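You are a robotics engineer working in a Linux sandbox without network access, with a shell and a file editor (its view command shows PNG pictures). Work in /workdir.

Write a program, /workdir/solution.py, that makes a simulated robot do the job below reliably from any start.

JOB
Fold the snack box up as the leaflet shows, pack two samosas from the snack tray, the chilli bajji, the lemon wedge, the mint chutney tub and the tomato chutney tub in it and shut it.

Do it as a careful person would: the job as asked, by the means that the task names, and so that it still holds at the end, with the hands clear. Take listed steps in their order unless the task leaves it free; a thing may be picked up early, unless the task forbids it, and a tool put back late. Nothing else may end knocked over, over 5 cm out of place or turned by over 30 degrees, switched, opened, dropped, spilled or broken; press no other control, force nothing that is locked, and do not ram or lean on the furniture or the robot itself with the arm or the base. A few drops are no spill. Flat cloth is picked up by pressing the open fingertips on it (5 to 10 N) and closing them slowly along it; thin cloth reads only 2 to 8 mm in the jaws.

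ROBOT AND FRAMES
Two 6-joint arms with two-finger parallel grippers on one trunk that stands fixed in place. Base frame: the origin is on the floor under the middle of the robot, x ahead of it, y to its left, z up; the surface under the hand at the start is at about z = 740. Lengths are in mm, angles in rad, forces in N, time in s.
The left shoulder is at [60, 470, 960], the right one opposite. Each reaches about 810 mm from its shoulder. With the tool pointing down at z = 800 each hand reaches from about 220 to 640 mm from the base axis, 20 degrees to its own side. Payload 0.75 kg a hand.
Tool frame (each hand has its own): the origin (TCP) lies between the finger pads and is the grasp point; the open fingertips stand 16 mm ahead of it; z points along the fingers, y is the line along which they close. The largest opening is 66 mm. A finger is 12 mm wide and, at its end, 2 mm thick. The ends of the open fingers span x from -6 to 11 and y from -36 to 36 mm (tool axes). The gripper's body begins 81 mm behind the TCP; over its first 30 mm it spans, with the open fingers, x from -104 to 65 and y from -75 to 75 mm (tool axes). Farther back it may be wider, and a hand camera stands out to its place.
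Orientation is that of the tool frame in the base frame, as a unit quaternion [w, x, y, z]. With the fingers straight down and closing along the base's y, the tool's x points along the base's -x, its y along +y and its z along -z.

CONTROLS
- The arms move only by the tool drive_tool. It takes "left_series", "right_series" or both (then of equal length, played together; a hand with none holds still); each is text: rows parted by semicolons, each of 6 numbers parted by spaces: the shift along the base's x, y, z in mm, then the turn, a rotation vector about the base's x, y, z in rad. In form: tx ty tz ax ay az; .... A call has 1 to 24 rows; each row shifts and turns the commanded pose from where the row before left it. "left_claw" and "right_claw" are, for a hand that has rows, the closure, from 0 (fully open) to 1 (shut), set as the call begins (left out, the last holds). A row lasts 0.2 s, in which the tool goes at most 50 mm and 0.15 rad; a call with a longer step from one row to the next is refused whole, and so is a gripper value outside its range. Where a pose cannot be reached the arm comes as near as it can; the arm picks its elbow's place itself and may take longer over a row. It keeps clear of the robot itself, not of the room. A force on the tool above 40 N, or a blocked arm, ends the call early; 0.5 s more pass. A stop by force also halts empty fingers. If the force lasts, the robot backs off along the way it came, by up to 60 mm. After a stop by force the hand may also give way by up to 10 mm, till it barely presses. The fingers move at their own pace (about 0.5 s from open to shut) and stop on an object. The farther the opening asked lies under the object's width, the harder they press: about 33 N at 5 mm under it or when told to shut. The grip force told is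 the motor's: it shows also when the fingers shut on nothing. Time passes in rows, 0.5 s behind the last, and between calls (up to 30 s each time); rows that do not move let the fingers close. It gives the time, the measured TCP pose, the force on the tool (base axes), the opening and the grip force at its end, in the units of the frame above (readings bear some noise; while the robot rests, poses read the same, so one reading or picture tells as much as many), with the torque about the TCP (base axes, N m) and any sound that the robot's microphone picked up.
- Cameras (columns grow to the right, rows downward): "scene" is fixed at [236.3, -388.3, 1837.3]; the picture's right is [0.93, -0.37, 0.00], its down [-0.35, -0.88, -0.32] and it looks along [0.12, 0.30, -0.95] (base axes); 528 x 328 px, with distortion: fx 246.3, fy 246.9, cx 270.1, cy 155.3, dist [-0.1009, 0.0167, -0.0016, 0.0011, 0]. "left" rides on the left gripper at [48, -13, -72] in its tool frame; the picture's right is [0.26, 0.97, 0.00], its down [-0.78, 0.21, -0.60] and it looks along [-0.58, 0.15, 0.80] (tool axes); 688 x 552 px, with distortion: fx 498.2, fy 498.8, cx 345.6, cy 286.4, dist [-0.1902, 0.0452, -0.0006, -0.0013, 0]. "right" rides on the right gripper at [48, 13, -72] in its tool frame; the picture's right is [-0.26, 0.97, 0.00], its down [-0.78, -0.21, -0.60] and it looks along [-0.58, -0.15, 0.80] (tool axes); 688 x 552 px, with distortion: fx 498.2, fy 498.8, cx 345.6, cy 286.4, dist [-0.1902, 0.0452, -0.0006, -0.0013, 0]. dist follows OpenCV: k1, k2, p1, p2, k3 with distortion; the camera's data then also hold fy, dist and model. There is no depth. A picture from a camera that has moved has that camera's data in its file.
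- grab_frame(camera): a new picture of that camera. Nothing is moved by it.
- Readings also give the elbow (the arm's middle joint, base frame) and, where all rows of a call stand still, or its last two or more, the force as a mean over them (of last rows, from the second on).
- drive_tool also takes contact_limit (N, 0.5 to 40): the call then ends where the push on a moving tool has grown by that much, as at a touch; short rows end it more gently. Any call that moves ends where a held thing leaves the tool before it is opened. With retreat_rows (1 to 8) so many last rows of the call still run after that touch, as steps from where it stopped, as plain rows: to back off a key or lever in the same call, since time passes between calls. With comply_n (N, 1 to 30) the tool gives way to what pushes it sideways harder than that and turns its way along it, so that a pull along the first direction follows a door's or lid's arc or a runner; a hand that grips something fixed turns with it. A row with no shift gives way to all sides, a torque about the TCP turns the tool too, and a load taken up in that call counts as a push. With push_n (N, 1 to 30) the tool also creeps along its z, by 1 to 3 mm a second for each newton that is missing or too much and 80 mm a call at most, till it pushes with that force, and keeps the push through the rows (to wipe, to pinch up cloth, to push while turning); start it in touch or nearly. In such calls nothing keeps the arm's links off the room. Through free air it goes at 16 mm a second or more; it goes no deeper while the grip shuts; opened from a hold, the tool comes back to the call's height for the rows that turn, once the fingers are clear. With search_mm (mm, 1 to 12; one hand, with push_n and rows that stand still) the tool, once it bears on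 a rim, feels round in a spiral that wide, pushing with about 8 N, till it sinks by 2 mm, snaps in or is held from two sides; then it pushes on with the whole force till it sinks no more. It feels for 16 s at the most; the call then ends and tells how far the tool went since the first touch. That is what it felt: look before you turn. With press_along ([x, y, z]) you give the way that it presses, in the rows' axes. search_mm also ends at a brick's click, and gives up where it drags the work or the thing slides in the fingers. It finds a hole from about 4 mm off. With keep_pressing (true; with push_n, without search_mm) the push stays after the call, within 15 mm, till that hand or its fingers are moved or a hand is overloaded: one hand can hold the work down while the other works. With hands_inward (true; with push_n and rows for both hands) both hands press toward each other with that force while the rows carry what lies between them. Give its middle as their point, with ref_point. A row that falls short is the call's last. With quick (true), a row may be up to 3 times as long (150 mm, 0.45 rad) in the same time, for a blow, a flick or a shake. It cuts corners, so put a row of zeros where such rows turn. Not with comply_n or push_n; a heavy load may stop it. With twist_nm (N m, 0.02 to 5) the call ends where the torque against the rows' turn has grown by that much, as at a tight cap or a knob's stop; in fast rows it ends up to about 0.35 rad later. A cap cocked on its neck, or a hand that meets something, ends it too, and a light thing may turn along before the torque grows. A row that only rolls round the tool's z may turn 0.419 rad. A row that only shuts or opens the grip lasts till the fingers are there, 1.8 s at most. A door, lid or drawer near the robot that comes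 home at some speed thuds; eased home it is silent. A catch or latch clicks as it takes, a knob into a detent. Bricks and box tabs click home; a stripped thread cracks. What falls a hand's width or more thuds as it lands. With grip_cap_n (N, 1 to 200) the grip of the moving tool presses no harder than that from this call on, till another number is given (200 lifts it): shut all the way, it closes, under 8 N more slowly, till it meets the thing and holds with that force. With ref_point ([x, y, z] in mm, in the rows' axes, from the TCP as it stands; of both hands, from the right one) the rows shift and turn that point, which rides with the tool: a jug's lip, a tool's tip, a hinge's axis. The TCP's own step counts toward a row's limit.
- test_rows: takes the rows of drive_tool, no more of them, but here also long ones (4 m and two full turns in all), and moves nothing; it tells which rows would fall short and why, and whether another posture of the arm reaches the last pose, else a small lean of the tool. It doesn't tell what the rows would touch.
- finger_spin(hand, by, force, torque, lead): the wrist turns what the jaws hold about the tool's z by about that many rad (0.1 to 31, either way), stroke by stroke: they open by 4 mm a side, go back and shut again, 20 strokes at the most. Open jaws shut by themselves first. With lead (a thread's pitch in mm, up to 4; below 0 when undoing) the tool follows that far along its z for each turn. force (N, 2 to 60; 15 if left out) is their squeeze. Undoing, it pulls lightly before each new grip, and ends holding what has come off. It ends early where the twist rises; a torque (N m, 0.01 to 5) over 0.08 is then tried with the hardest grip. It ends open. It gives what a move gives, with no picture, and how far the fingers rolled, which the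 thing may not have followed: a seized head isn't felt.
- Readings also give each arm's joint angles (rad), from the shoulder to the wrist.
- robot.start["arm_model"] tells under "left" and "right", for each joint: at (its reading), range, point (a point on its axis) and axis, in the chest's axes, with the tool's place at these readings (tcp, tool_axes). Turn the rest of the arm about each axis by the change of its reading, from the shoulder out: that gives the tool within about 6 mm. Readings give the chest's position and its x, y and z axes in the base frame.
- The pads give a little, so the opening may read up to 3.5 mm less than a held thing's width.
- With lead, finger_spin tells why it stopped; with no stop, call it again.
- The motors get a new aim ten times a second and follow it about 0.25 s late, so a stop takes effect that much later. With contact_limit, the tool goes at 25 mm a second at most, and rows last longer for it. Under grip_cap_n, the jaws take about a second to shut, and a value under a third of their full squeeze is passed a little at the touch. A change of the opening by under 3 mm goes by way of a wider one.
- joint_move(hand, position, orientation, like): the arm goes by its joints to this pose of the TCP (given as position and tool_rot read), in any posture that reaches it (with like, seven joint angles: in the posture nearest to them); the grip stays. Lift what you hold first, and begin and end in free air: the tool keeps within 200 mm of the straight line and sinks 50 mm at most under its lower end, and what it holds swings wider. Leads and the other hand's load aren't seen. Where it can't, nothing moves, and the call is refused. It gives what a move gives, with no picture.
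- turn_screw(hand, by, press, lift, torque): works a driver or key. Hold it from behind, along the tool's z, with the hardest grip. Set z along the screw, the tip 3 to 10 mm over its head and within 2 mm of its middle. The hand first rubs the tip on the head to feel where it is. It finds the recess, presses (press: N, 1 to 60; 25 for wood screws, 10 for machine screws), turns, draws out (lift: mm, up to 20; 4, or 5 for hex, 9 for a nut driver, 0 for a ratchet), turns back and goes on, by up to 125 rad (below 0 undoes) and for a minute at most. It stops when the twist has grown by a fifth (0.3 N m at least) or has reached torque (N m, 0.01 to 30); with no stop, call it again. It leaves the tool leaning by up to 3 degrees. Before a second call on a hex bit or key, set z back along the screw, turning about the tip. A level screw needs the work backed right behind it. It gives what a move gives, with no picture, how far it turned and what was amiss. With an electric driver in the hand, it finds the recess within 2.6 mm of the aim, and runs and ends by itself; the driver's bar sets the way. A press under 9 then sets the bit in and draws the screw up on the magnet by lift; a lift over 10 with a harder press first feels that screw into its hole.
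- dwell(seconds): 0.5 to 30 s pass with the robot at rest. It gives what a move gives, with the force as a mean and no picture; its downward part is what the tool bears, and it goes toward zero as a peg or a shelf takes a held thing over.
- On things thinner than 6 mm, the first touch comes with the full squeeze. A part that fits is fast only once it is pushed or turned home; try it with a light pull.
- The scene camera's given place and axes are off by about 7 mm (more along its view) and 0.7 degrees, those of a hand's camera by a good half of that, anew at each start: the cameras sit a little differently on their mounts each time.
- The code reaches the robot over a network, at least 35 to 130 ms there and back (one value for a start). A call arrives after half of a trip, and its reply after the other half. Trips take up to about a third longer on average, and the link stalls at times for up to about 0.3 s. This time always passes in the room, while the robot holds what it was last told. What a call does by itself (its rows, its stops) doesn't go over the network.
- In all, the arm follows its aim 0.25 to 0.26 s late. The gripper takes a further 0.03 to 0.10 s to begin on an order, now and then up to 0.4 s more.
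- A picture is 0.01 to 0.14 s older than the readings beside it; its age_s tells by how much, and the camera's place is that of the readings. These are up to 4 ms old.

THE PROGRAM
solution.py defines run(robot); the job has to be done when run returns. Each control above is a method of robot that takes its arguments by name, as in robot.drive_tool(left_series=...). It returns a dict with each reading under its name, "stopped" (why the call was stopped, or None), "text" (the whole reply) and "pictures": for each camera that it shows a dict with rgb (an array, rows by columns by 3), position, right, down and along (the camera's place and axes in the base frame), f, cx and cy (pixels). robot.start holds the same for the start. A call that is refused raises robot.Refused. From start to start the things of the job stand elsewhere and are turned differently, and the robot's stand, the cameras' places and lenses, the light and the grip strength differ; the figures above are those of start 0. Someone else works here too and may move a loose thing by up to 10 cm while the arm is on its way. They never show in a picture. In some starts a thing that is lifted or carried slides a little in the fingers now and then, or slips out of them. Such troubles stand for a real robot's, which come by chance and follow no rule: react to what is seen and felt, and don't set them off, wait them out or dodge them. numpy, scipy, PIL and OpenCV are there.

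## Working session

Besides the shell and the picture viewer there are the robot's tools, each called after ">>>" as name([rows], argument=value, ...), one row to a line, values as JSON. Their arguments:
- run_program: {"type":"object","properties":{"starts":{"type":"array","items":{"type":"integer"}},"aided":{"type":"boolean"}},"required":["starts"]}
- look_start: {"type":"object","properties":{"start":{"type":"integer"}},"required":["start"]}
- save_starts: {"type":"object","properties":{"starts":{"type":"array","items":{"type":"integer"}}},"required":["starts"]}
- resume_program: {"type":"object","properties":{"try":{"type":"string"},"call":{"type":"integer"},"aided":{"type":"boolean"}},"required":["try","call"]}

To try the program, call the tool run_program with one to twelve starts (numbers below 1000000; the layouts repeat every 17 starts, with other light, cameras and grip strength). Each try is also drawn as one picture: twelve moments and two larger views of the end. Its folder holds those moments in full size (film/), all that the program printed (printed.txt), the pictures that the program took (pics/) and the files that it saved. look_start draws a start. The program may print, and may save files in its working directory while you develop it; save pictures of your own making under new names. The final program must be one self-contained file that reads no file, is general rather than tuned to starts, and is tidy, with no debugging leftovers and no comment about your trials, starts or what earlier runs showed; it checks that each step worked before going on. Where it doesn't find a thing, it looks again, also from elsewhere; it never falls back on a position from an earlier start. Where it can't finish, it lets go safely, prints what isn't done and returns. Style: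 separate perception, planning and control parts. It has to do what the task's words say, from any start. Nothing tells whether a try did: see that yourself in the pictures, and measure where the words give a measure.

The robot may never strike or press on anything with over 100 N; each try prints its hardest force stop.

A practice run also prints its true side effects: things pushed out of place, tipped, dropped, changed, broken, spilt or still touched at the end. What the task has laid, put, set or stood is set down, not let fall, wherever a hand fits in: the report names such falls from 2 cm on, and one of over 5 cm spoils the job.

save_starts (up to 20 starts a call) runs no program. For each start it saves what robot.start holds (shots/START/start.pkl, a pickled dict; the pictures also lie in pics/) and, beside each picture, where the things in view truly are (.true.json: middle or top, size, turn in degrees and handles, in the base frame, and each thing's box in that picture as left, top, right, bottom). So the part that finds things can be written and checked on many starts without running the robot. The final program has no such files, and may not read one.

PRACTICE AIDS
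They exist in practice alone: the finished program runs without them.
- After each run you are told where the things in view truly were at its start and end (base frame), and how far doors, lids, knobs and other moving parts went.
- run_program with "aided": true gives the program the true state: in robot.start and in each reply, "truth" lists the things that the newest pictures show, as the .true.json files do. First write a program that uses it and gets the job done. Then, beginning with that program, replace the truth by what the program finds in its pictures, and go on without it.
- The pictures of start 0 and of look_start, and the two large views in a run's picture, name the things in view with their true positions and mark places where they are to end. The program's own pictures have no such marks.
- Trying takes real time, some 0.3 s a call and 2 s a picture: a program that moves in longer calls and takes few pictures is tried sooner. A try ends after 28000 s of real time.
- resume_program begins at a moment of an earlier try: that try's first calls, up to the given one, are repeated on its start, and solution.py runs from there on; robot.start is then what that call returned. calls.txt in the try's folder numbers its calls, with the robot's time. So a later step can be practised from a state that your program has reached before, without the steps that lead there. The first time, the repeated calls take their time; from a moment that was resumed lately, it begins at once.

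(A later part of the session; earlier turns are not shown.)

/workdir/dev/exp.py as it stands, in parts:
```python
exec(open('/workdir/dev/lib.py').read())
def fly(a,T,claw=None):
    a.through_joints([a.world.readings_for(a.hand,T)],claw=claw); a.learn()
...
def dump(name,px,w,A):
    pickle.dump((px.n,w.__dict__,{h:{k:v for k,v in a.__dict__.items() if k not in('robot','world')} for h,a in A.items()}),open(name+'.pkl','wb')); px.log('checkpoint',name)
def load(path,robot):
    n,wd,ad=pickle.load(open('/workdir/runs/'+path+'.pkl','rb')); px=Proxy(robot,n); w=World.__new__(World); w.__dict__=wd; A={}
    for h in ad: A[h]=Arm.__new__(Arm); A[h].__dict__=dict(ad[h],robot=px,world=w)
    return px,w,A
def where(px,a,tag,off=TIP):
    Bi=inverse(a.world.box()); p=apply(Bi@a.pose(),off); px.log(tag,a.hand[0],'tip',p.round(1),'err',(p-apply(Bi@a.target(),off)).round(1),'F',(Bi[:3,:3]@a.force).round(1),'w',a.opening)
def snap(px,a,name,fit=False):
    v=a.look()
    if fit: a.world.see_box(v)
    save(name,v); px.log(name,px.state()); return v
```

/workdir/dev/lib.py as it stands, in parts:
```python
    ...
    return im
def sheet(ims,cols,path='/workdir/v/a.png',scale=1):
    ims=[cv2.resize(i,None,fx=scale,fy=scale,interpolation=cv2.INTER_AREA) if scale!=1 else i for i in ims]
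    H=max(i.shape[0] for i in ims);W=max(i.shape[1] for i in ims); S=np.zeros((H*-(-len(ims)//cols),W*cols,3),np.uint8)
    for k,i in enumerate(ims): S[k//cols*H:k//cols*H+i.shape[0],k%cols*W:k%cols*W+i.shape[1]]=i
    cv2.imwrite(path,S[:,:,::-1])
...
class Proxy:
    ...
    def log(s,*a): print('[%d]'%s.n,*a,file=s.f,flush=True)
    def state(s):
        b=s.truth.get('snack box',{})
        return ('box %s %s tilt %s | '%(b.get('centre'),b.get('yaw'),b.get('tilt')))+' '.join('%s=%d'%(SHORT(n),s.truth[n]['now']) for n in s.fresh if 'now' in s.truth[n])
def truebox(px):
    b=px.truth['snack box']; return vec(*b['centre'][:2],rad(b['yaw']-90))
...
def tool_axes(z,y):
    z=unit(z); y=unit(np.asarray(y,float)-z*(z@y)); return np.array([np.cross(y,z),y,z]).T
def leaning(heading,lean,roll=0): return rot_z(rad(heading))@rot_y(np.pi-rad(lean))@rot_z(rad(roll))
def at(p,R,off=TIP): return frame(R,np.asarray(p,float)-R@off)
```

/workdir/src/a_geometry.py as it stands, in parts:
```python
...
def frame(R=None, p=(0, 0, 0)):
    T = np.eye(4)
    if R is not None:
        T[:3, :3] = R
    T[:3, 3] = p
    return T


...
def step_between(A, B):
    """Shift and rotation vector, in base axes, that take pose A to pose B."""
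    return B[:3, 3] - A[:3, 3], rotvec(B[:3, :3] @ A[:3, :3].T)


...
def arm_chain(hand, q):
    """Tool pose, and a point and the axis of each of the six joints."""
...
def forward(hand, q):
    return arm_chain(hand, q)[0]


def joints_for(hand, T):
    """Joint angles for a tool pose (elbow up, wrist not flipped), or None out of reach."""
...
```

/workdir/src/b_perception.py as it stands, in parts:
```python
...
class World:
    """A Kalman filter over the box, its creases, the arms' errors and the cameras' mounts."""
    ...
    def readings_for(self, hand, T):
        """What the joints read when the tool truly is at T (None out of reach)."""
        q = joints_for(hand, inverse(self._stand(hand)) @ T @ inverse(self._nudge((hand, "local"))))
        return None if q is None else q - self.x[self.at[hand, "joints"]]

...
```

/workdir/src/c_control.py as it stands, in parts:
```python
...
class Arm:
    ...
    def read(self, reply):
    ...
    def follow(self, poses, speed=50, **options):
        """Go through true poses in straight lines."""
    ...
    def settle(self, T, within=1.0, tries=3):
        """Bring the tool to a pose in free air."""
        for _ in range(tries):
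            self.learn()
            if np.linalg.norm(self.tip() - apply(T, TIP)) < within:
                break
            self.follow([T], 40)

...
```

```bash
cd /workdir && cat > solution.py <<'EOF'
exec(open('/workdir/dev/exp.py').read())
def run(robot):
    px,w,A=load('007_start8/cal',robot); L,R=A['left'],A['right']; B=w.box()
    H=B@at([55,20,CARD+3],leaning(-170,35,0)); fly(L,frame(H[:3,:3],H[:3,3]+[0,0,50]),claw=66); H2=frame(H[:3,:3],H[:3,3]+[0,0,15]); L.follow([H2]); L.settle(H2)
    v=snap(px,L,'h0',True); px.log(w.x[:3]-truebox(px),np.degrees(w.x[w.at['left','joints']]),w.x[w.at['left','local']][:3]); where(px,L,'pre')
    B=w.box(); H=B@at([55,20,CARD+3],leaning(-170,35,0))
    L.follow([H,H],30,push=[(0,0,0),(0,0,-8)]); where(px,L,'hold')
    v=snap(px,L,'h1',True); px.log(w.x[:3]-truebox(px),np.degrees(w.x[w.at['left','joints']]),w.x[w.at['left','local']][:3]); where(px,L,'hold')
    Rt=tool_axes([.45,-.15,-1],[0,1,0]); off=vec(3.5,33,16); P=lambda y,z:B@at([-40,y,z],Rt,off)
    px.log(np.degrees(w.readings_for('right',P(150,0))))
    fly(R,P(155,70),claw=66); R.follow([P(153,15)]); R.settle(P(153,15)); snap(px,R,'s0',True); B=w.box(); R.settle(P(153,10)); where(px,R,'pre',off)
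    R.follow([P(153,2),P(153,2)],25,push=[(0,0,0),(0,0,-1.5)]); where(px,R,'down',off); dump('down',px,w,A)
    R.follow([P(140,2)],20,push=(0,0,-1)); where(px,R,'in',off); px.log(px.state()); snap(px,R,'s1')
    for k,(y,z) in enumerate([(138,6),(136,12),(130,20),(120,28),(105,33),(95,33),(80,28)]):
        R.follow([P(y,z)],20); where(px,R,'lift',off); px.log(px.state()); snap(px,R,'s%d'%(k+2))
    R.follow([P(130,50),P(130,90)],40); snap(px,R,'s9'); px.dwell(seconds=10); snap(px,R,'s10'); where(px,L,'hold')
EOF
cat > dev/last.sh <<'EOF'
#!/bin/bash
# show the newest run's log
d=$(ls -d /workdir/runs/* | tail -1); echo $d; cut -c1-${2:-220} $d/dbg.txt | tail -${1:-60}; tail -5 $d/printed.txt
EOF
cat > dev/sh.py <<'EOF'
import sys,glob,cv2,numpy as np,os
# sh.py [run] cols scale names...
a=sys.argv[1:]
d=sorted(glob.glob('/workdir/runs/*'))[-1]
if not a[0].isdigit(): d=glob.glob('/workdir/runs/'+a.pop(0)[1:]+'*')[0]
cols=int(a[0]); sc=float(a[1]); ims=[]
for n in a[2:]:
    for f in sorted(glob.glob(d+'/'+n+('' if '.' in n else '.jpg'))):
        i=cv2.resize(cv2.imread(f),None,fx=sc,fy=sc,interpolation=cv2.INTER_AREA if sc<1 else cv2.INTER_CUBIC); cv2.putText(i,os.path.basename(f)[:-4],(4,16),0,.55,(0,255,255),1,cv2.LINE_AA); ims.append(i)
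H=max(i.shape[0] for i in ims);W=max(i.shape[1] for i in ims); S=np.zeros((H*-(-len(ims)//cols),W*cols,3),np.uint8)
for k,i in enumerate(ims): S[k//cols*H:k//cols*H+i.shape[0],k%cols*W:k%cols*W+i.shape[1]]=i
cv2.imwrite('/workdir/v/a.png',S); print(S.shape)
EOF
chmod +x dev/last.sh
```

```text
(no output)
```

>>> resume_program(try="007_start8", call=20, aided=true)

```text
start 8: the program ran to its end; ended at 92 s after 34 calls; force stops 0; side effects: snack box is still touched; picture: runs/009_start8/film.png
truly, at the start (base frame, mm): snack box middle [422.0, 31.0, 741.0], turned 177.0 degrees; samosa middle [569.0, 425.0, 762.0], turned 92.0 degrees; snack box inside top [422.0, 29.0, 743.0], turned 177.0 degrees; samosa middle [505.0, 446.0, 762.0], turned 152.0 degrees; chilli bajji middle [412.0, 405.0, 756.0], turned -178.0 degrees; lemon wedge middle [405.0, 462.0, 755.0], turned -168.0 degrees; mint chutney tub middle [642.0, -427.0, 755.0], turned 151.0 degrees; tomato chutney tub middle [315.0, -388.0, 755.0], turned 179.0 degrees; snack box right back ear middle [295.0, -83.0, 741.0], turned to 0.0 degrees (shut 90.0, open 0.0); snack box back wall middle [415.0, -90.0, 741.0], turned to -0.0 degrees (shut 90.0, open 0.0); snack box right lid wing middle [298.0, -203.0, 741.0], turned to 0.0 degrees (shut 90.0, open 0.0); snack box lid middle [409.0, -205.0, 741.0], turned to 0.0 degrees (shut 90.0, open 0.0); snack box right side middle [301.0, 37.0, 741.0], turned to 0.0 degrees (shut 90.0, open 0.0); snack box left back ear middle [536.0, -96.0, 741.0], turned to 0.0 degrees (shut 90.0, open 0.0); snack box left lid wing middle [520.0, -214.0, 741.0], turned to 0.0 degrees (shut 90.0, open 0.0); snack box left side middle [542.0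, 24.0, 741.0], turned to 0.0 degrees (shut 90.0, open 0.0)
truly, at the end (base frame, mm): snack box middle [422.0, 31.0, 741.0], turned 177.0 degrees; samosa middle [569.0, 425.0, 762.0], turned 92.0 degrees; snack box inside top [422.0, 30.0, 743.0], turned 177.0 degrees; samosa middle [505.0, 446.0, 762.0], turned 152.0 degrees; chilli bajji middle [412.0, 405.0, 756.0], turned -178.0 degrees; lemon wedge middle [405.0, 462.0, 755.0], turned -168.0 degrees; mint chutney tub middle [642.0, -427.0, 755.0], turned 151.0 degrees; tomato chutney tub middle [315.0, -388.0, 755.0], turned 179.0 degrees; snack box front wall middle [428.0, 152.0, 742.0], turned to 0.0 degrees (shut 90.0, open 0.0); snack box wall top middle [430.0, 179.0, 742.0], turned to -0.0 degrees (shut 90.0, open 0.0); snack box inner wall middle [431.0, 206.0, 742.0], turned to -0.0 degrees (shut 90.0, open 0.0); snack box right front ear middle [308.0, 160.0, 742.0], turned to 0.0 degrees (shut 90.0, open 0.0); snack box right side middle [301.0, 38.0, 742.0], turned to 0.1 degrees (shut 90.0, open 0.0); snack box right back ear middle [295.0, -82.0, 742.0], turned to 0.0 degrees (shut 90.0, open 0.0); snack box left front ear middle [549.0, 147.0, 742.0], turned to 0.0 degrees (shut 90.0, open 0.0); snack box left side middle [542.0, 25.0, 742.0], turned to 0.0 degrees (shut 90.0, open 0.0)
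truly, parts that move: snack box right back ear turns from 90 (shut) to 0 (open) degrees: 0 at the start, 0 to 0 on the way, 0 at the end; snack box back wall turns from 90 (shut) to 0 (open) degrees: -0 at the start, -0 to -0 on the way, 0 at the end; snack box right lid wing turns from 90 (shut) to 0 (open) degrees: 0 at the start, 0 to 0 on the way, 0 at the end; snack box lid turns from 90 (shut) to 0 (open) degrees: 0 at the start, 0 to 0 on the way, 0 at the end; snack box right side turns from 90 (shut) to 0 (open) degrees: 0 at the start, 0 to 0.1 on the way, 0.1 at the end; snack box left back ear turns from 90 (shut) to 0 (open) degrees: 0 at the start, 0 to 0 on the way, 0 at the end; snack box left lid wing turns from 90 (shut) to 0 (open) degrees: 0 at the start, 0 to 0 on the way, 0 at the end; snack box left side turns from 90 (shut) to 0 (open) degrees: 0 at the start, 0 to 0 on the way, 0 at the end
```

```bash
cd /workdir && dev/last.sh; python dev/sh.py 3 0.6 h0 h1 s0 s1 s2 s3 s5 s7 s9
```

```text
/workdir/runs/009_start8
[23] h0 box [422.0, 31.0, 741.0] 177.0 tilt 0 | front=0 walltop=0 inner=0 Rfrontear=0 Rside=0 Lfrontear=0 Lside=0 back=0
[23] [-13.6    4.52   0.  ] [ 0.41 -0.19  0.03 -0.47  3.89  1.83] [-0.02  0.02  0.1 ]
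[23] pre l tip [54.7 19.7 21.4] err [0. 0. 0.] F [4.1 4.2 3.9] w 65.9
[24] hold l tip [54.9 19.8  6.8] err [-0.1 -0.2  0.9] F [-1.6  1.7  9.9] w 65.8
[25] h1 box [422.0, 31.0, 741.0] 177.0 tilt 0 | front=0 walltop=0 inner=0 Rfrontear=0 Rside=0 Lfrontear=0 Lside=0 back=0
[25] [-13.56   4.64   0.  ] [ 0.39 -0.21  0.03 -0.46  3.92  1.79] [-0.09  0.01 -0.07]
[25] hold l tip [54.8 19.7  7. ] err [-0.1 -0.2  0.9] F [-1.6  1.7  9.9] w 65.8
[25] [ 63.01  37.66  99.67   7.25  15.51 -31.32]
[31] s0 box [422.0, 31.0, 741.0] 177.0 tilt 0 | Rside=0 front=0 Rbackear=0 walltop=0 inner=0 Rfrontear=0 back=0 Lfrontear=0
[33] pre r tip [-40.  153.2   9.9] err [0. 0. 0.] F [-6.2  3.   2.8] w 66.0
[34] down r tip [-39.9 153.6   2. ] err [ 0.1  0.6 -0. ] F [-0.6  0.2  5.4] w 65.9
[34] checkpoint down
[35] in r tip [-38.9 150.5   2. ] err [ 1.1 10.5 -0. ] F [-9.   7.9  8.6] w 66.0
[35] box [422.0, 31.0, 741.0] 177.0 tilt 0 | Rside=0 front=0 Rbackear=0 walltop=0 inner=0 Rfrontear=0 back=0 Lfrontear=0
[36] s1 box [422.0, 31.0, 741.0] 177.0 tilt 0 | Rside=0 front=0 Rbackear=0 walltop=0 inner=0 Rfrontear=0 back=0 Lfrontear=0
[37] lift r tip [-40.7 143.4   2.9] err [-0.7  5.4 -3.1] F [-0.9  2.3 -4.9] w 66.0
[37] box [422.0, 31.0, 741.0] 177.0 tilt 0 | Rside=0 front=0 Rbackear=0 walltop=0 inner=0 Rfrontear=0 back=0 Lfrontear=0
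[38] s2 box [422.0, 31.0, 741.0] 177.0 tilt 0 | Rside=0 front=0 Rbackear=0 walltop=0 inner=0 Rfrontear=0 back=0 Lfrontear=0
[39] lift r tip [-42.3 134.9   9.2] err [-2.3 -1.1 -2.8] F [-1.4  0.6 -5.3] w 66.0
[39] box [422.0, 31.0, 741.0] 177.0 tilt 0 | Rside=0 front=0 Rbackear=0 walltop=0 inner=0 Rfrontear=0 back=0 Lfrontear=0
[40] s3 box [422.0, 31.0, 741.0] 177.0 tilt 0 | Rside=0 front=0 Rbackear=0 walltop=0 inner=0 Rfrontear=0 back=0 Lfrontear=0
[41] lift r tip [-41.2 129.6  16.9] err [-1.2 -0.4 -3.1] F [ 0.1  0.2 -4.7] w 66.0
[41] box [422.0, 31.0, 741.0] 177.0 tilt 0 | Rside=0 front=0 Rbackear=0 walltop=0 inner=0 Rfrontear=0 back=0 Lfrontear=0
[42] s4 box [422.0, 31.0, 741.0] 177.0 tilt 0 | Rside=0 front=0 Rbackear=0 walltop=0 inner=0 Rfrontear=0 back=0 Lfrontear=0
[43] lift r tip [-41.9 118.6  25.2] err [-1.9 -1.4 -2.8] F [ 0.1  1.6 -4.2] w 66.0
[43] box [422.0, 31.0, 741.0] 177.0 tilt 0 | front=0 Rside=0 walltop=0 Rbackear=0 inner=0 Rfrontear=0 back=0 Lfrontear=0
[44] s5 box [422.0, 31.0, 741.0] 177.0 tilt 0 | front=0 Rside=0 walltop=0 Rbackear=0 inner=0 Rfrontear=0 back=0 Lfrontear=0
[45] lift r tip [-42.3 103.   30.4] err [-2.3 -2.  -2.6] F [-7.1  5.   1.6] w 66.0
[45] box [422.0, 31.0, 741.0] 177.0 tilt 0 | front=0 Rside=0 walltop=0 Rbackear=0 inner=0 back=0 Rfrontear=0 Lfrontear=0
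[46] s6 box [422.0, 31.0, 741.0] 177.0 tilt 0 | front=0 Rside=0 walltop=0 Rbackear=0 inner=0 back=0 Rfrontear=0 Lfrontear=0
[47] lift r tip [-42.8  92.8  30. ] err [-2.8 -2.2 -3. ] F [-7.   5.   2.9] w 66.0
[47] box [422.0, 31.0, 741.0] 177.0 tilt 0 | front=0 walltop=0 Rside=0 Rbackear=0 back=0 inner=0 Rfrontear=0 Lfrontear=0
[48] s7 box [422.0, 31.0, 741.0] 177.0 tilt 0 | front=0 walltop=0 Rside=0 Rbackear=0 back=0 inner=0 Rfrontear=0 Lfrontear=0
[49] lift r tip [-42.9  77.2  24.8] err [-2.9 -2.8 -3.2] F [-7.3  5.7  2.2] w 66.0
[49] box [422.0, 31.0, 741.0] 177.0 tilt 0 | front=0 walltop=0 Rside=0 back=0 Rbackear=0 inner=0 Rfrontear=0 Lfrontear=0
[50] s8 box [422.0, 31.0, 741.0] 177.0 tilt 0 | front=0 walltop=0 Rside=0 back=0 Rbackear=0 inner=0 Rfrontear=0 Lfrontear=0
[52] s9 box [422.0, 31.0, 741.0] 177.0 tilt 0 | front=0 walltop=0 inner=0 Rfrontear=0 Rside=0 Rbackear=0 Lfrontear=0 Lside=0
[54] s10 box [422.0, 31.0, 741.0] 177.0 tilt 0 | front=0 walltop=0 inner=0 Rfrontear=0 Rside=0 Rbackear=0 Lfrontear=0 Lside=0
[54] hold l tip [54.8 19.7  7. ] err [-0.1 -0.2  0.9] F [-1.6  1.7  9.9] w 65.8
(993, 1239, 3)
```

View /workdir/v/a.png

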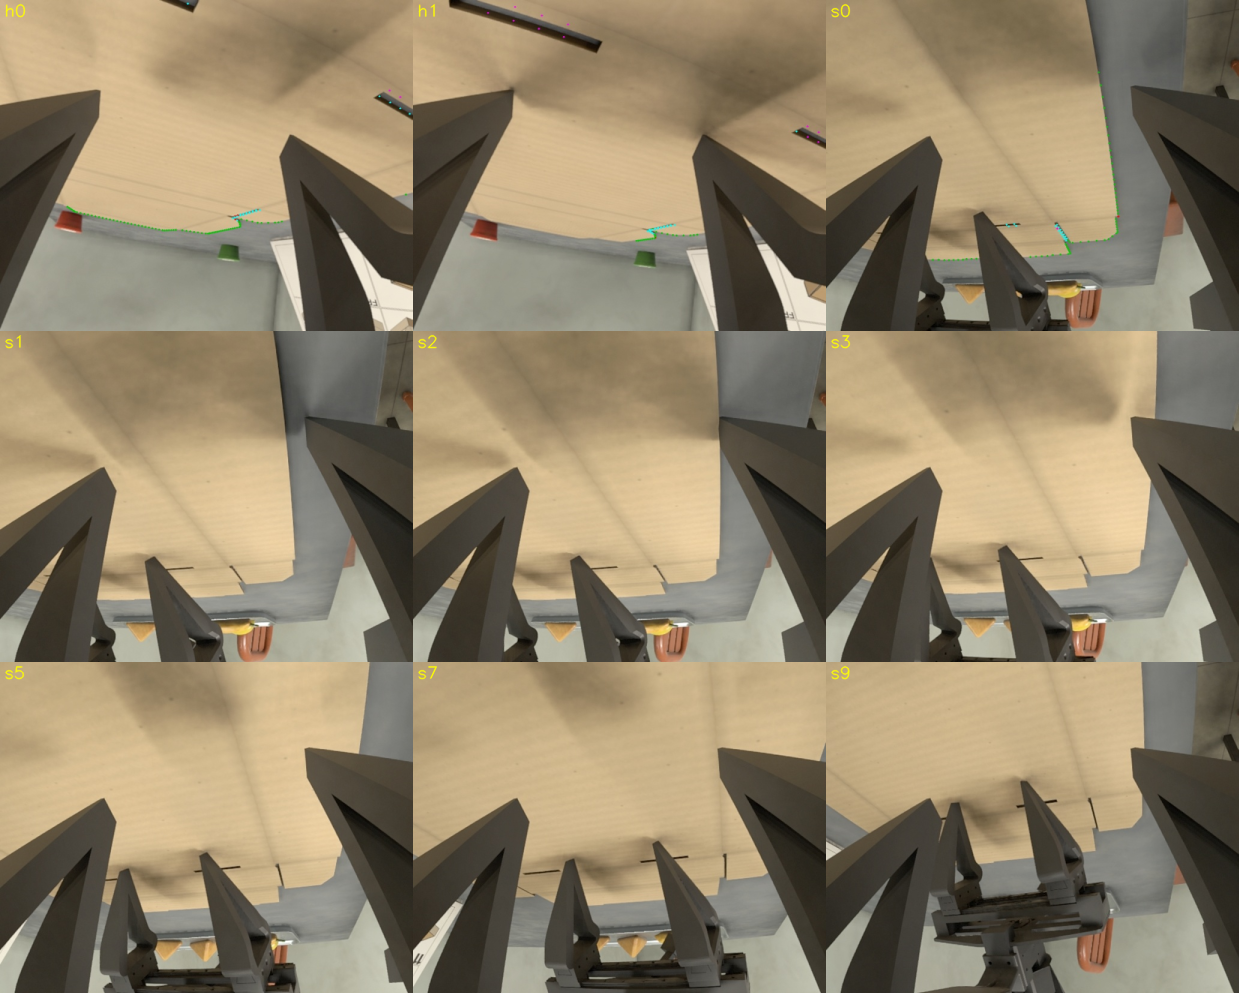

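```bash
cd /workdir && cat > solution.py <<'EOF'
exec(open('/workdir/dev/exp.py').read())
def run(robot):
    px=Proxy(robot); w=World(px.start['pictures']['scene']); rng=np.random.default_rng(1); D=[]
    for h in ('right',):
        a=Arm(px,w,h); s=SIDE[h]
        T=frame(leaning(0,0),[330,-420*s,1000]); x,y,z,ww=Rotation.from_matrix(T[:3,:3]).as_quat()
        r=px.joint_move(hand=h,position=list(map(float,T[:3,3])),orientation=[float(v) for v in (ww,x,y,z)]); a.read(r); aim=joints_for(h,T); px.log(r['text'])
        def rec(tag,r): a.read(r); D.append(dict(tag=tag,h=h,aim=aim.copy(),q=a.q.copy(),F=a.force.copy(),T=np.array(r[h+'_ft_torque']),t=r['t'],rows=None))
        rec('jm',r)
        def go(q1,tag,n=None):
            nonlocal aim
            sh,tu=step_between(forward(h,aim),forward(h,q1)); n=n or int(max(np.linalg.norm(sh)/25,abs(q1-aim).max()/.08))+1
            qs=[aim+(q1-aim)*u for u in np.linspace(0,1,n+1)]
            txt=';'.join(' '.join('%.6f'%v for v in np.concatenate(step_between(forward(h,p),forward(h,q)))) for p,q in zip(qs,qs[1:]))
            r=px.drive_tool(**{h+'_series':txt}); aim=q1.copy(); rec(tag,r)
        for p,R in (([330,-420,1000],leaning(0,0)),([420,-150,860],leaning(40,10)),([480,30,830],leaning(55,40,30)),([330,-30,850],leaning(90,25,-40)),([560,-350,830],leaning(-10,15,60))):
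            q0=joints_for(h,frame(R,p)); go(q0,'fly'); rec('dwell',px.dwell(seconds=2))
            for k in range(22):
                go(q0+rad([1.5,2,1.5,2,1.5,2])*rng.uniform(-1,1,6),'step',1 if k%2 else 3)
                if k%5==0: rec('dwell',px.dwell(seconds=2))
    pickle.dump(D,open('id.pkl','wb'))
EOF
```

```text
(no output)
```

>>> run_program(starts=[8], aided=true)

```text
start 8: the program crashed; ended at 166 s after 118 calls; force stops 0; side effects: none; picture: runs/010_start8/film.png
truly, at the start (base frame, mm): snack box middle [422.0, 31.0, 741.0], turned 177.0 degrees; samosa middle [569.0, 425.0, 762.0], turned 92.0 degrees; snack box inside top [422.0, 29.0, 743.0], turned 177.0 degrees; samosa middle [505.0, 446.0, 762.0], turned 152.0 degrees; chilli bajji middle [412.0, 405.0, 756.0], turned -178.0 degrees; lemon wedge middle [405.0, 462.0, 755.0], turned -168.0 degrees; mint chutney tub middle [642.0, -427.0, 755.0], turned 151.0 degrees; tomato chutney tub middle [315.0, -388.0, 755.0], turned 179.0 degrees; snack box right back ear middle [295.0, -83.0, 741.0], turned to 0.0 degrees (shut 90.0, open 0.0); snack box back wall middle [415.0, -90.0, 741.0], turned to -0.0 degrees (shut 90.0, open 0.0); snack box right lid wing middle [298.0, -203.0, 741.0], turned to 0.0 degrees (shut 90.0, open 0.0); snack box lid middle [409.0, -205.0, 741.0], turned to 0.0 degrees (shut 90.0, open 0.0); snack box right side middle [301.0, 37.0, 741.0], turned to 0.0 degrees (shut 90.0, open 0.0); snack box left back ear middle [536.0, -96.0, 741.0], turned to 0.0 degrees (shut 90.0, open 0.0); snack box left lid wing middle [520.0, -214.0, 741.0], turned to 0.0 degrees (shut 90.0, open 0.0); snack box left side middle [542.0, 24.0, 741.0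], turned to 0.0 degrees (shut 90.0, open 0.0)
truly, at the end (base frame, mm): snack box middle [422.0, 31.0, 741.0], turned 177.0 degrees; samosa middle [569.0, 425.0, 762.0], turned 92.0 degrees; snack box inside top [422.0, 29.0, 743.0], turned 177.0 degrees; samosa middle [505.0, 446.0, 762.0], turned 152.0 degrees; chilli bajji middle [412.0, 405.0, 756.0], turned -178.0 degrees; lemon wedge middle [405.0, 462.0, 755.0], turned -168.0 degrees; mint chutney tub middle [642.0, -427.0, 755.0], turned 151.0 degrees; tomato chutney tub middle [315.0, -388.0, 755.0], turned 179.0 degrees; snack box right back ear middle [295.0, -83.0, 741.0], turned to 0.0 degrees (shut 90.0, open 0.0); snack box back wall middle [415.0, -90.0, 741.0], turned to -0.0 degrees (shut 90.0, open 0.0); snack box right side middle [301.0, 37.0, 741.0], turned to 0.0 degrees (shut 90.0, open 0.0); snack box right lid wing middle [298.0, -203.0, 741.0], turned to 0.0 degrees (shut 90.0, open 0.0); snack box lid middle [409.0, -205.0, 741.0], turned to 0.0 degrees (shut 90.0, open 0.0); snack box left back ear middle [536.0, -96.0, 741.0], turned to 0.0 degrees (shut 90.0, open 0.0); snack box right front ear middle [308.0, 159.0, 741.0], turned to -0.0 degrees (shut 90.0, open 0.0); snack box left side middle [542.0, 24.0, 741.0], turned to 0.0 degrees (shut 90.0, open 0.0)
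truly, parts that move: snack box right back ear turns from 90 (shut) to 0 (open) degrees: 0 at the start, 0 to 0 on the way, 0 at the end; snack box back wall turns from 90 (shut) to 0 (open) degrees: -0 at the start, -0 to -0 on the way, -0 at the end; snack box right lid wing turns from 90 (shut) to 0 (open) degrees: 0 at the start, 0 to 0 on the way, 0 at the end; snack box lid turns from 90 (shut) to 0 (open) degrees: 0 at the start, 0 to 0 on the way, 0 at the end; snack box right side turns from 90 (shut) to 0 (open) degrees: 0 at the start, 0 to 0 on the way, 0 at the end; snack box left back ear turns from 90 (shut) to 0 (open) degrees: 0 at the start, 0 to 0 on the way, 0 at the end; snack box left lid wing turns from 90 (shut) to 0 (open) degrees: 0 at the start, 0 to 0 on the way, 0 at the end; snack box left side turns from 90 (shut) to 0 (open) degrees: 0 at the start, 0 to 0 on the way, 0 at the end
Traceback (most recent call last):
  File "solution.py", line 17, in run
    q0=joints_for(h,frame(R,p)); go(q0,'fly'); rec('dwell',px.dwell(seconds=2))
                                 ~~^^^^^^^^^^
  File "solution.py", line 15, in go
    r=px.drive_tool(**{h+'_series':txt}); aim=q1.copy(); rec(tag,r)
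  File "<string>", line 28, in f
Refused: the rows must be a list of 1 to 24 entries
```

```bash
cd /workdir && dev/last.sh 30 && cat > dev/id1.py <<'EOF'
exec(open('/workdir/dev/lib.py').read())
import glob
D=pickle.load(open(sorted(glob.glob('/workdir/runs/*/id.pkl'))[-1],'rb'))
for d in D:
    T,P,Ax=arm_chain(d['h'],d['q']); d['tau']=-((np.cross(T[:3,3]-P,d['F'])*Ax).sum(1)/1000+Ax@d['T']); d['e']=d['aim']-d['q']
for i,d in enumerate(D[:16]): print(d['tag'],round(d['t'],1),np.degrees(d['aim']-D[i-1]['aim']),np.degrees(d['e']),d['tau'])
W=1300;H=640;im=np.full((H*2//2,W,3),255,np.uint8)
post=np.cumsum([d['tag']=='fly' for d in D]); col=[(0,0,0),(255,0,0),(0,160,0),(0,0,255),(200,0,200),(0,160,200)]
for j in range(6):
    e=np.array([d['e'][j] for d in D]); t=np.array([d['tau'][j] for d in D]); ox,oy=(j%3)*430+20,(j//3)*320+10
    X=np.c_[e,np.eye(6)[post]]; c=np.linalg.lstsq(X,t,rcond=None)[0]; print(j,c,np.std(X@c-t))
    for k in range(len(D)): cv2.circle(im,(int(ox+(e[k]-e.min())/np.ptp(e)*390),int(oy+280-(t[k]-t.min())/np.ptp(t)*280)),2,col[post[k]],-1)
    cv2.putText(im,'e %.2f..%.2f tau %.2f..%.2f'%(np.degrees(e.min()),np.degrees(e.max()),t.min(),t.max()),(ox,oy+10),0,.45,(0,0,0))
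cv2.imwrite('/workdir/v/a.png',im)
EOF
python dev/id1.py
```

```text
/workdir/runs/010_start8
[1] t: 1.7
left_position: [333.6, 295.1, 1063.8]
left_tool_rot: [-0.008, 0.001, 1.0, 0.004]
left_contact_force: [-2.4, 0.9, -0.9]
left_ft_torque: [0.0, -0.05, 0.03]
left_gripper_width: 65.9
left_grip_force: 0.1
left_joint angles: [0.567, -0.103, 0.0, 1.677, 0.002, 1.585, 0.564]
left_elbow: [83.7, 455.6, 1263.4]
right_position: [330.6, -419.1, 995.5]
right_tool_rot: [-0.01, 0.001, 1.0, -0.004]
right_contact_force: [6.6, 1.6, 1.1]
right_ft_torque: [-0.06, 0.09, -0.1]
right_gripper_width: 66.0
right_grip_force: 0.1
right_joint angles: [0.188, -0.236, 0.0, 2.044, -0.003, 1.354, 0.19]
right_elbow: [46.9, -472.8, 1268.1]
chest position: [-0.0, 0.2, 960.0]
chest axes: [[1.0, -0.0001, 0.0], [0.0001, 1.0, 0.0], [0.0, 0.0, 1.0]]
           ~~~~~~~~~~~~^^
Refused: the rows must be a list of 1 to 24 entriesTraceback (most recent call last):
  File "/workdir/dev/id1.py", line 3, in <module>
    D=pickle.load(open(sorted(glob.glob('/workdir/runs/*/id.pkl'))[-1],'rb'))
                       ~~~~~~~~~~~~~~~~~~~~~~~~~~~~~~~~~~~~~~~~~~~^^^^
IndexError: list index out of range
```

View /workdir/v/a.png

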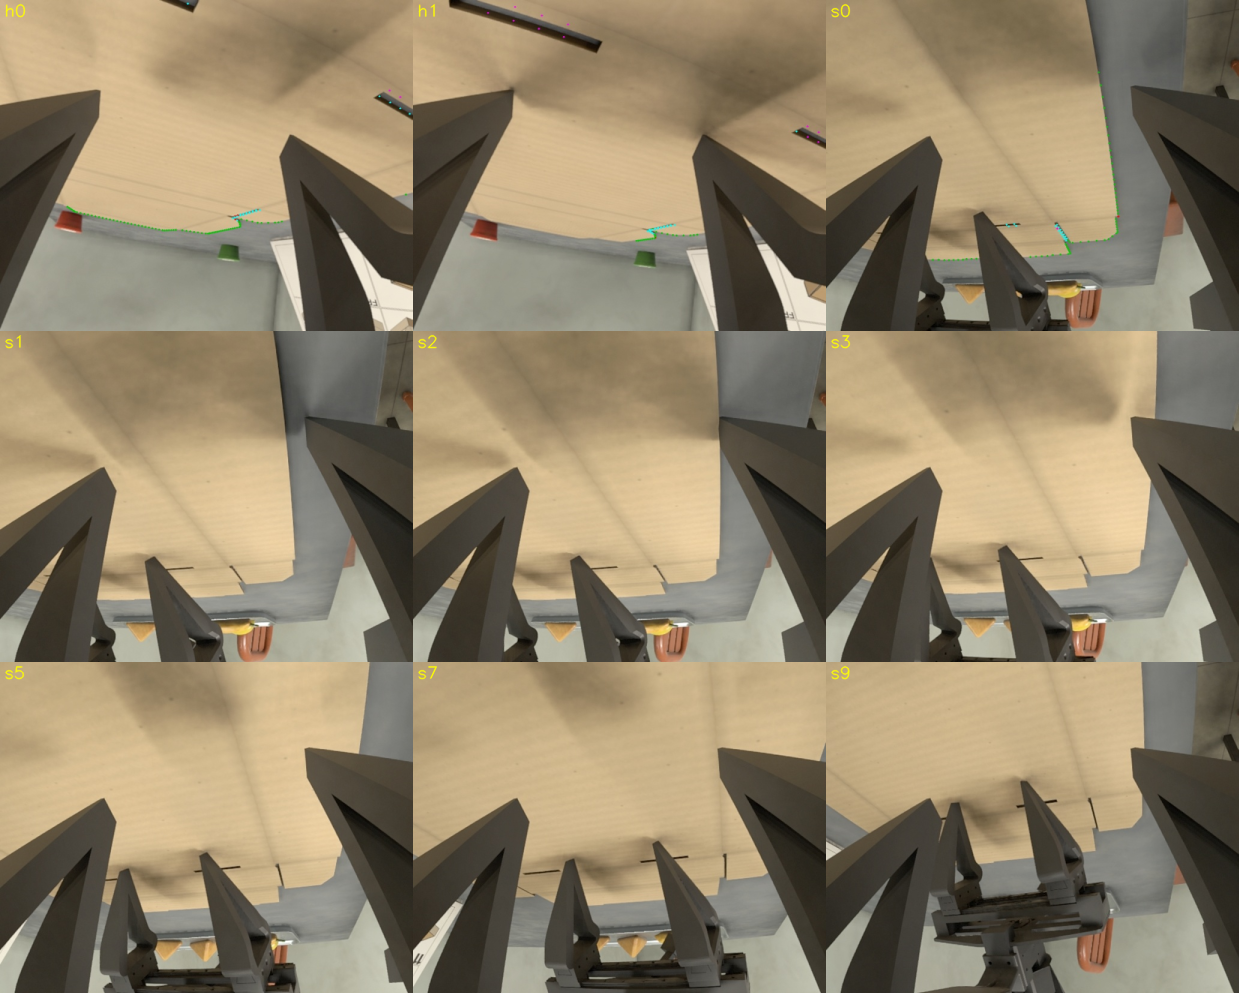

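```bash
cd /workdir && sed -i 's#abs(q1-aim).max()/.08))+1#abs(q1-aim).max()/.08))+1; n=min(n,24)#; s#,(\[560,-350,830\],leaning(-10,15,60)))#)#' solution.py && cat dev/last.sh >/dev/null
```

```text
(no output)
```

>>> run_program(starts=[8], aided=true)

```text
start 8: the program ran to its end; ended at 167 s after 117 calls; force stops 0; side effects: none; picture: runs/011_start8/film.png
truly, at the start (base frame, mm): snack box middle [422.0, 31.0, 741.0], turned 177.0 degrees; samosa middle [569.0, 425.0, 762.0], turned 92.0 degrees; snack box inside top [422.0, 29.0, 743.0], turned 177.0 degrees; samosa middle [505.0, 446.0, 762.0], turned 152.0 degrees; chilli bajji middle [412.0, 405.0, 756.0], turned -178.0 degrees; lemon wedge middle [405.0, 462.0, 755.0], turned -168.0 degrees; mint chutney tub middle [642.0, -427.0, 755.0], turned 151.0 degrees; tomato chutney tub middle [315.0, -388.0, 755.0], turned 179.0 degrees; snack box right back ear middle [295.0, -83.0, 741.0], turned to 0.0 degrees (shut 90.0, open 0.0); snack box back wall middle [415.0, -90.0, 741.0], turned to -0.0 degrees (shut 90.0, open 0.0); snack box right lid wing middle [298.0, -203.0, 741.0], turned to 0.0 degrees (shut 90.0, open 0.0); snack box lid middle [409.0, -205.0, 741.0], turned to 0.0 degrees (shut 90.0, open 0.0); snack box right side middle [301.0, 37.0, 741.0], turned to 0.0 degrees (shut 90.0, open 0.0); snack box left back ear middle [536.0, -96.0, 741.0], turned to 0.0 degrees (shut 90.0, open 0.0); snack box left lid wing middle [520.0, -214.0, 741.0], turned to 0.0 degrees (shut 90.0, open 0.0); snack box left side middle [542.0, 24.0, 741.0], turned to 0.0 degrees (shut 90.0, open 0.0)
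truly, at the end (base frame, mm): snack box middle [422.0, 31.0, 741.0], turned 177.0 degrees; samosa middle [569.0, 425.0, 762.0], turned 92.0 degrees; snack box inside top [422.0, 29.0, 743.0], turned 177.0 degrees; samosa middle [505.0, 446.0, 762.0], turned 152.0 degrees; chilli bajji middle [412.0, 405.0, 756.0], turned -178.0 degrees; lemon wedge middle [405.0, 462.0, 755.0], turned -168.0 degrees; mint chutney tub middle [642.0, -427.0, 755.0], turned 151.0 degrees; tomato chutney tub middle [315.0, -388.0, 755.0], turned 179.0 degrees; snack box right back ear middle [295.0, -83.0, 741.0], turned to 0.0 degrees (shut 90.0, open 0.0); snack box back wall middle [415.0, -90.0, 741.0], turned to -0.0 degrees (shut 90.0, open 0.0); snack box right side middle [301.0, 37.0, 741.0], turned to 0.0 degrees (shut 90.0, open 0.0); snack box right lid wing middle [298.0, -203.0, 741.0], turned to 0.0 degrees (shut 90.0, open 0.0); snack box lid middle [409.0, -205.0, 741.0], turned to 0.0 degrees (shut 90.0, open 0.0); snack box left back ear middle [536.0, -96.0, 741.0], turned to 0.0 degrees (shut 90.0, open 0.0); snack box right front ear middle [308.0, 159.0, 741.0], turned to -0.0 degrees (shut 90.0, open 0.0); snack box left side middle [542.0, 24.0, 741.0], turned to 0.0 degrees (shut 90.0, open 0.0)
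truly, parts that move: snack box right back ear turns from 90 (shut) to 0 (open) degrees: 0 at the start, 0 to 0 on the way, 0 at the end; snack box back wall turns from 90 (shut) to 0 (open) degrees: -0 at the start, -0 to -0 on the way, -0 at the end; snack box right lid wing turns from 90 (shut) to 0 (open) degrees: 0 at the start, 0 to 0 on the way, 0 at the end; snack box lid turns from 90 (shut) to 0 (open) degrees: 0 at the start, 0 to 0 on the way, 0 at the end; snack box right side turns from 90 (shut) to 0 (open) degrees: 0 at the start, 0 to 0 on the way, 0 at the end; snack box left back ear turns from 90 (shut) to 0 (open) degrees: 0 at the start, 0 to 0 on the way, 0 at the end; snack box left lid wing turns from 90 (shut) to 0 (open) degrees: 0 at the start, 0 to 0 on the way, 0 at the end; snack box left side turns from 90 (shut) to 0 (open) degrees: 0 at the start, 0 to 0 on the way, 0 at the end
```

```bash
cd /workdir && python dev/id1.py
```

```text
jm 1.7 [-41.2  -42.78  22.38 -23.74  38.17 104.13] [-0.4  -1.09  0.2   0.24 -0.32 -0.57] [ 0.02 -0.04  2.01 -0.02  1.23 -0.09]
fly 2.5 [0. 0. 0. 0. 0. 0.] [-0.41 -0.93 -0.17  0.24 -0.11 -0.46] [-0.11 -0.01  2.04 -0.13  1.25 -0.1 ]
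dwell 5.1 [0. 0. 0. 0. 0. 0.] [-0.38 -0.87 -0.26  0.24 -0.08 -0.43] [-0.06  0.18  1.86 -0.09  1.03 -0.11]
step 6.3 [ 0.04  1.8  -1.07  1.79 -0.56 -0.31] [-0.15 -0.2  -0.99  0.31 -0.12 -0.25] [-0.12 -0.63 -2.43 -0.   -1.27 -0.02]
dwell 8.9 [0. 0. 0. 0. 0. 0.] [-0.18 -0.22 -0.9   0.33 -0.07 -0.29] [-0.25 -0.46 -2.09 -0.08 -1.14  0.03]
step 9.7 [ 0.95 -2.17  1.22 -3.68  1.33  0.46] [ 0.39 -0.89 -0.17 -0.38  0.15  0.15] [ 0.41  0.16  2.11  0.28  1.34 -0.02]
step 10.9 [-1.49  1.52 -0.74  1.7  -1.86 -0.54] [-0.32 -0.14 -0.94  0.27 -0.24 -0.2 ] [-0.19 -0.37 -1.83 -0.09 -1.02 -0.04]
step 11.8 [-0.38 -2.1   1.34 -0.69  1.05  2.31] [-0.45 -1.17  0.05  0.16  0.1   0.17] [-0.03  0.12  2.07  0.03  1.34  0.09]
step 12.9 [ 2.27  1.85 -0.63 -0.01 -0.97 -0.04] [-0.13 -0.11 -0.66  0.16  0.08 -0.12] [ 0.08  0.08 -0.67  0.11 -0.6   0.09]
step 13.8 [-1.34 -2.44  0.25  2.    1.36 -0.21] [-0.22 -1.   -0.35  0.07  0.15 -0.32] [-0.08 -0.32  0.92 -0.1   0.94 -0.13]
dwell 16.4 [0. 0. 0. 0. 0. 0.] [-0.17 -0.91 -0.42 -0.05  0.15 -0.25] [-0.33 -0.32  1.5  -0.27  1.28 -0.08]
step 17.6 [-1.43  1.65 -0.49 -2.86  0.08 -0.26] [-0.43 -0.12 -0.92  0.04  0.2  -0.22] [-0.25 -0.29 -1.63 -0.24 -0.8  -0.  ]
step 18.4 [ 1.66 -1.07  1.14  1.79 -0.39 -0.4 ] [ 0.22 -0.84 -0.04  0.29 -0.13 -0.37] [ 0.27 -0.05  2.01  0.2   1.25 -0.08]
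step 19.6 [-1.34  2.24 -0.47  1.11 -0.96  0.2 ] [-0.29  0.04 -0.64  0.24 -0.09  0.25] [-0.06  0.02 -0.88  0.11 -0.71  0.08]
step 20.4 [ 0.13 -2.95  0.52  0.3   2.05 -1.32] [-0.16 -1.22 -0.16  0.03  0.05 -0.3 ] [-0.14  0.03  1.73 -0.13  1.23 -0.09]
step 21.6 [ 0.25 -0.3  -0.63 -0.57 -0.12 -0.76] [ 0.04 -0.85 -0.7  -0.01  0.   -0.42] [-0.03 -0.54  0.1  -0.16  0.4  -0.08]
0 [40.41  0.3   0.04 -0.08 -0.    0.01  0.  ] 0.2907233311284512
1 [66.36  1.22  0.5   1.14  1.16  1.13  0.  ] 0.7862966156646772
2 [207.02   1.3    1.93   1.32   1.06   0.43   0.  ] 0.840472675076841
3 [-1.41 -0.01 -0.05 -0.02  0.03  0.05  0.  ] 0.1558190340845036
4 [62.27  1.58  0.16  0.12  0.06  0.35  0.  ] 0.9483301187781175
5 [ 9.29  0.   -0.    0.    0.03 -0.02  0.  ] 0.05949580453844019
```

View /workdir/v/a.png

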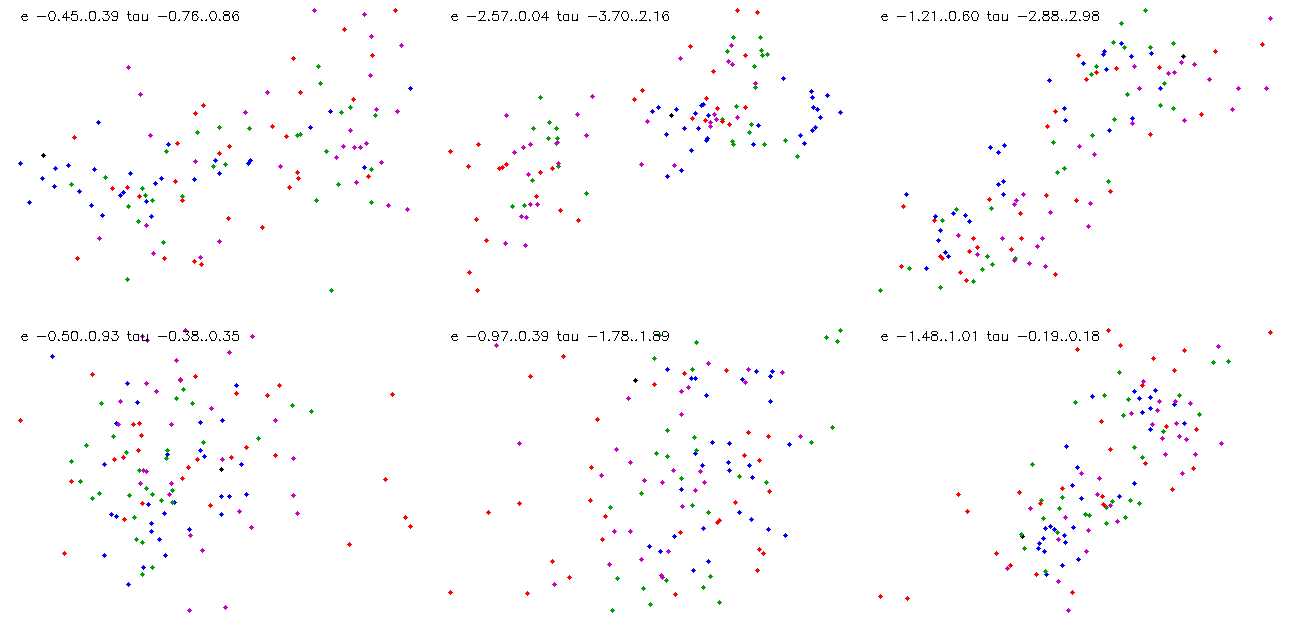

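```bash
cd /workdir && cat > dev/id2.py <<'EOF'
exec(open('/workdir/dev/lib.py').read())
D=pickle.load(open(sorted(glob.glob('/workdir/runs/*/id.pkl'))[-1],'rb'))
post=np.cumsum([d['tag']=='fly' for d in D]); col=[(0,0,0),(255,0,0),(0,160,0),(0,0,255),(200,0,200),(0,160,200)]
W=1300;H=640;im=np.full((H,W,3),255,np.uint8)
for j in range(6):
    ox,oy=(j%3)*430+215,(j//3)*320+160
    cv2.line(im,(ox-200,oy),(ox+200,oy),(200,200,200));cv2.line(im,(ox,oy-150),(ox,oy+150),(200,200,200))
    for k in range(1,len(D)):
        d,p=D[k],D[k-1]
        if d['tag']!='step': continue
        x=np.degrees(d['q'][j]-p['q'][j]); y=np.degrees(d['aim'][j]-d['q'][j])
        cv2.circle(im,(int(ox+x*60),int(oy-y*(55 if j==1 else 100))),3,col[post[k]],-1 if d['t']-p['t']>1.05 else 1)
        if k+1<len(D) and D[k+1]['tag']=='dwell':
            y2=np.degrees(d['aim'][j]-D[k+1]['q'][j]); cv2.line(im,(int(ox+x*60),int(oy-y*(55 if j==1 else 100))),(int(ox+x*60),int(oy-y2*(55 if j==1 else 100))),(0,0,0),1)
cv2.imwrite('/workdir/v/a.png',im)
for k,d in enumerate(D):
    if d['tag']=='fly': print(np.degrees(d['aim']),np.degrees(d['aim']-d['q']),np.degrees(d['aim']-D[k+1]['q']))
EOF
python dev/id2.py
```

```text
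[ 10.49 -14.72 117.31  -0.    77.41  10.49] [-0.41 -0.93 -0.17  0.24 -0.11 -0.46] [-0.38 -0.87 -0.26  0.24 -0.08 -0.43]
[41.76 25.94 93.3  -0.39 50.76  1.98] [-0.01 -0.24 -1.21  0.06 -0.03 -0.56] [-0.02 -0.32 -1.07  0.06 -0.09 -0.57]
[48.74 46.63 71.01 10.39 22.87 15.6 ] [ 0.13 -0.75 -0.83  0.09 -0.7   0.46] [ 0.09 -0.95 -0.55  0.15 -0.61  0.27]
[ 52.78  28.37  94.82  24.    38.95 -93.64] [ 0.31 -2.14  0.13  0.05  0.07 -0.01] [ 0.19 -2.03 -0.03  0.24  0.19 -0.19]
```

View /workdir/v/a.png

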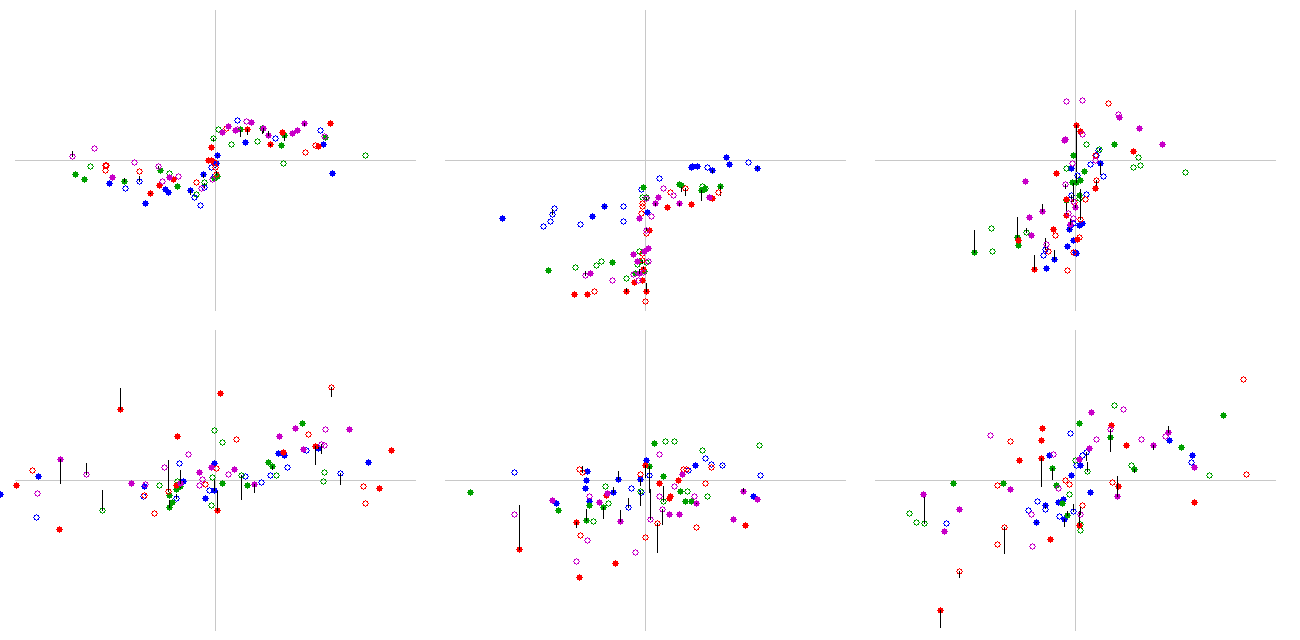

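```bash
cd /workdir && cat > solution.py <<'EOF'
exec(open('/workdir/dev/exp.py').read())
def run(robot):
    px=Proxy(robot); w=World(px.start['pictures']['scene']); rng=np.random.default_rng(1); D=[]; aim={}; A={h:Arm(px,w,h) for h in HANDS}
    def rec(tag,r,path=None):
        for h,a in A.items():
            a.read(r); D.append(dict(tag=tag,h=h,aim=aim[h].copy(),q=a.q.copy(),raw=np.delete(r[h+'_joint angles'],2),F=a.force.copy(),T=np.array(r[h+'_ft_torque']),t=r['t'],path=path and path[h],p=r[h+'_position'],rot=r[h+'_tool_rot']))
        pickle.dump(D,open('id.pkl','wb'))
    for h in HANDS:
        s=SIDE[h]; T=frame(leaning(0,0),[330,-420*s,1000]); x,y,z,ww=Rotation.from_matrix(T[:3,:3]).as_quat()
        r=px.joint_move(hand=h,position=list(map(float,T[:3,3])),orientation=[float(v) for v in (ww,x,y,z)]); aim[h]=joints_for(h,T)
    rec('jm',r)
    def go(q1,tag,n):
        kw={};path={}
        for h in HANDS:
            qs=[aim[h]+(q1-aim[h])*u for u in np.linspace(0,1,n+1)]; path[h]=qs
            kw[h+'_series']=';'.join(' '.join('%.6f'%v for v in np.concatenate(step_between(forward(h,p),forward(h,q)))) for p,q in zip(qs,qs[1:])); aim[h]=q1.copy()
        rec(tag,px.drive_tool(**kw),path)
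    for p,R in (([330,-420,1000],leaning(0,0)),([450,-350,900],leaning(20,10)),([550,-300,900],leaning(20,15,30)),([590,-300,900],leaning(25,40,0)),([420,-230,900],leaning(50,25,-40)),([330,-400,900],leaning(10,5,20))):
        q0=joints_for('right',frame(R,p)); go(q0,'fly',20); rec('dwell',px.dwell(seconds=2))
        for k in range(14):
            go(q0+rad([2,3,3,3,3,3])*rng.uniform(-1,1,6),'step',(2,5,8)[k%3])
            if k%4==0: rec('dwell',px.dwell(seconds=1 if k%8 else 5))
EOF
```

```text
(no output)
```

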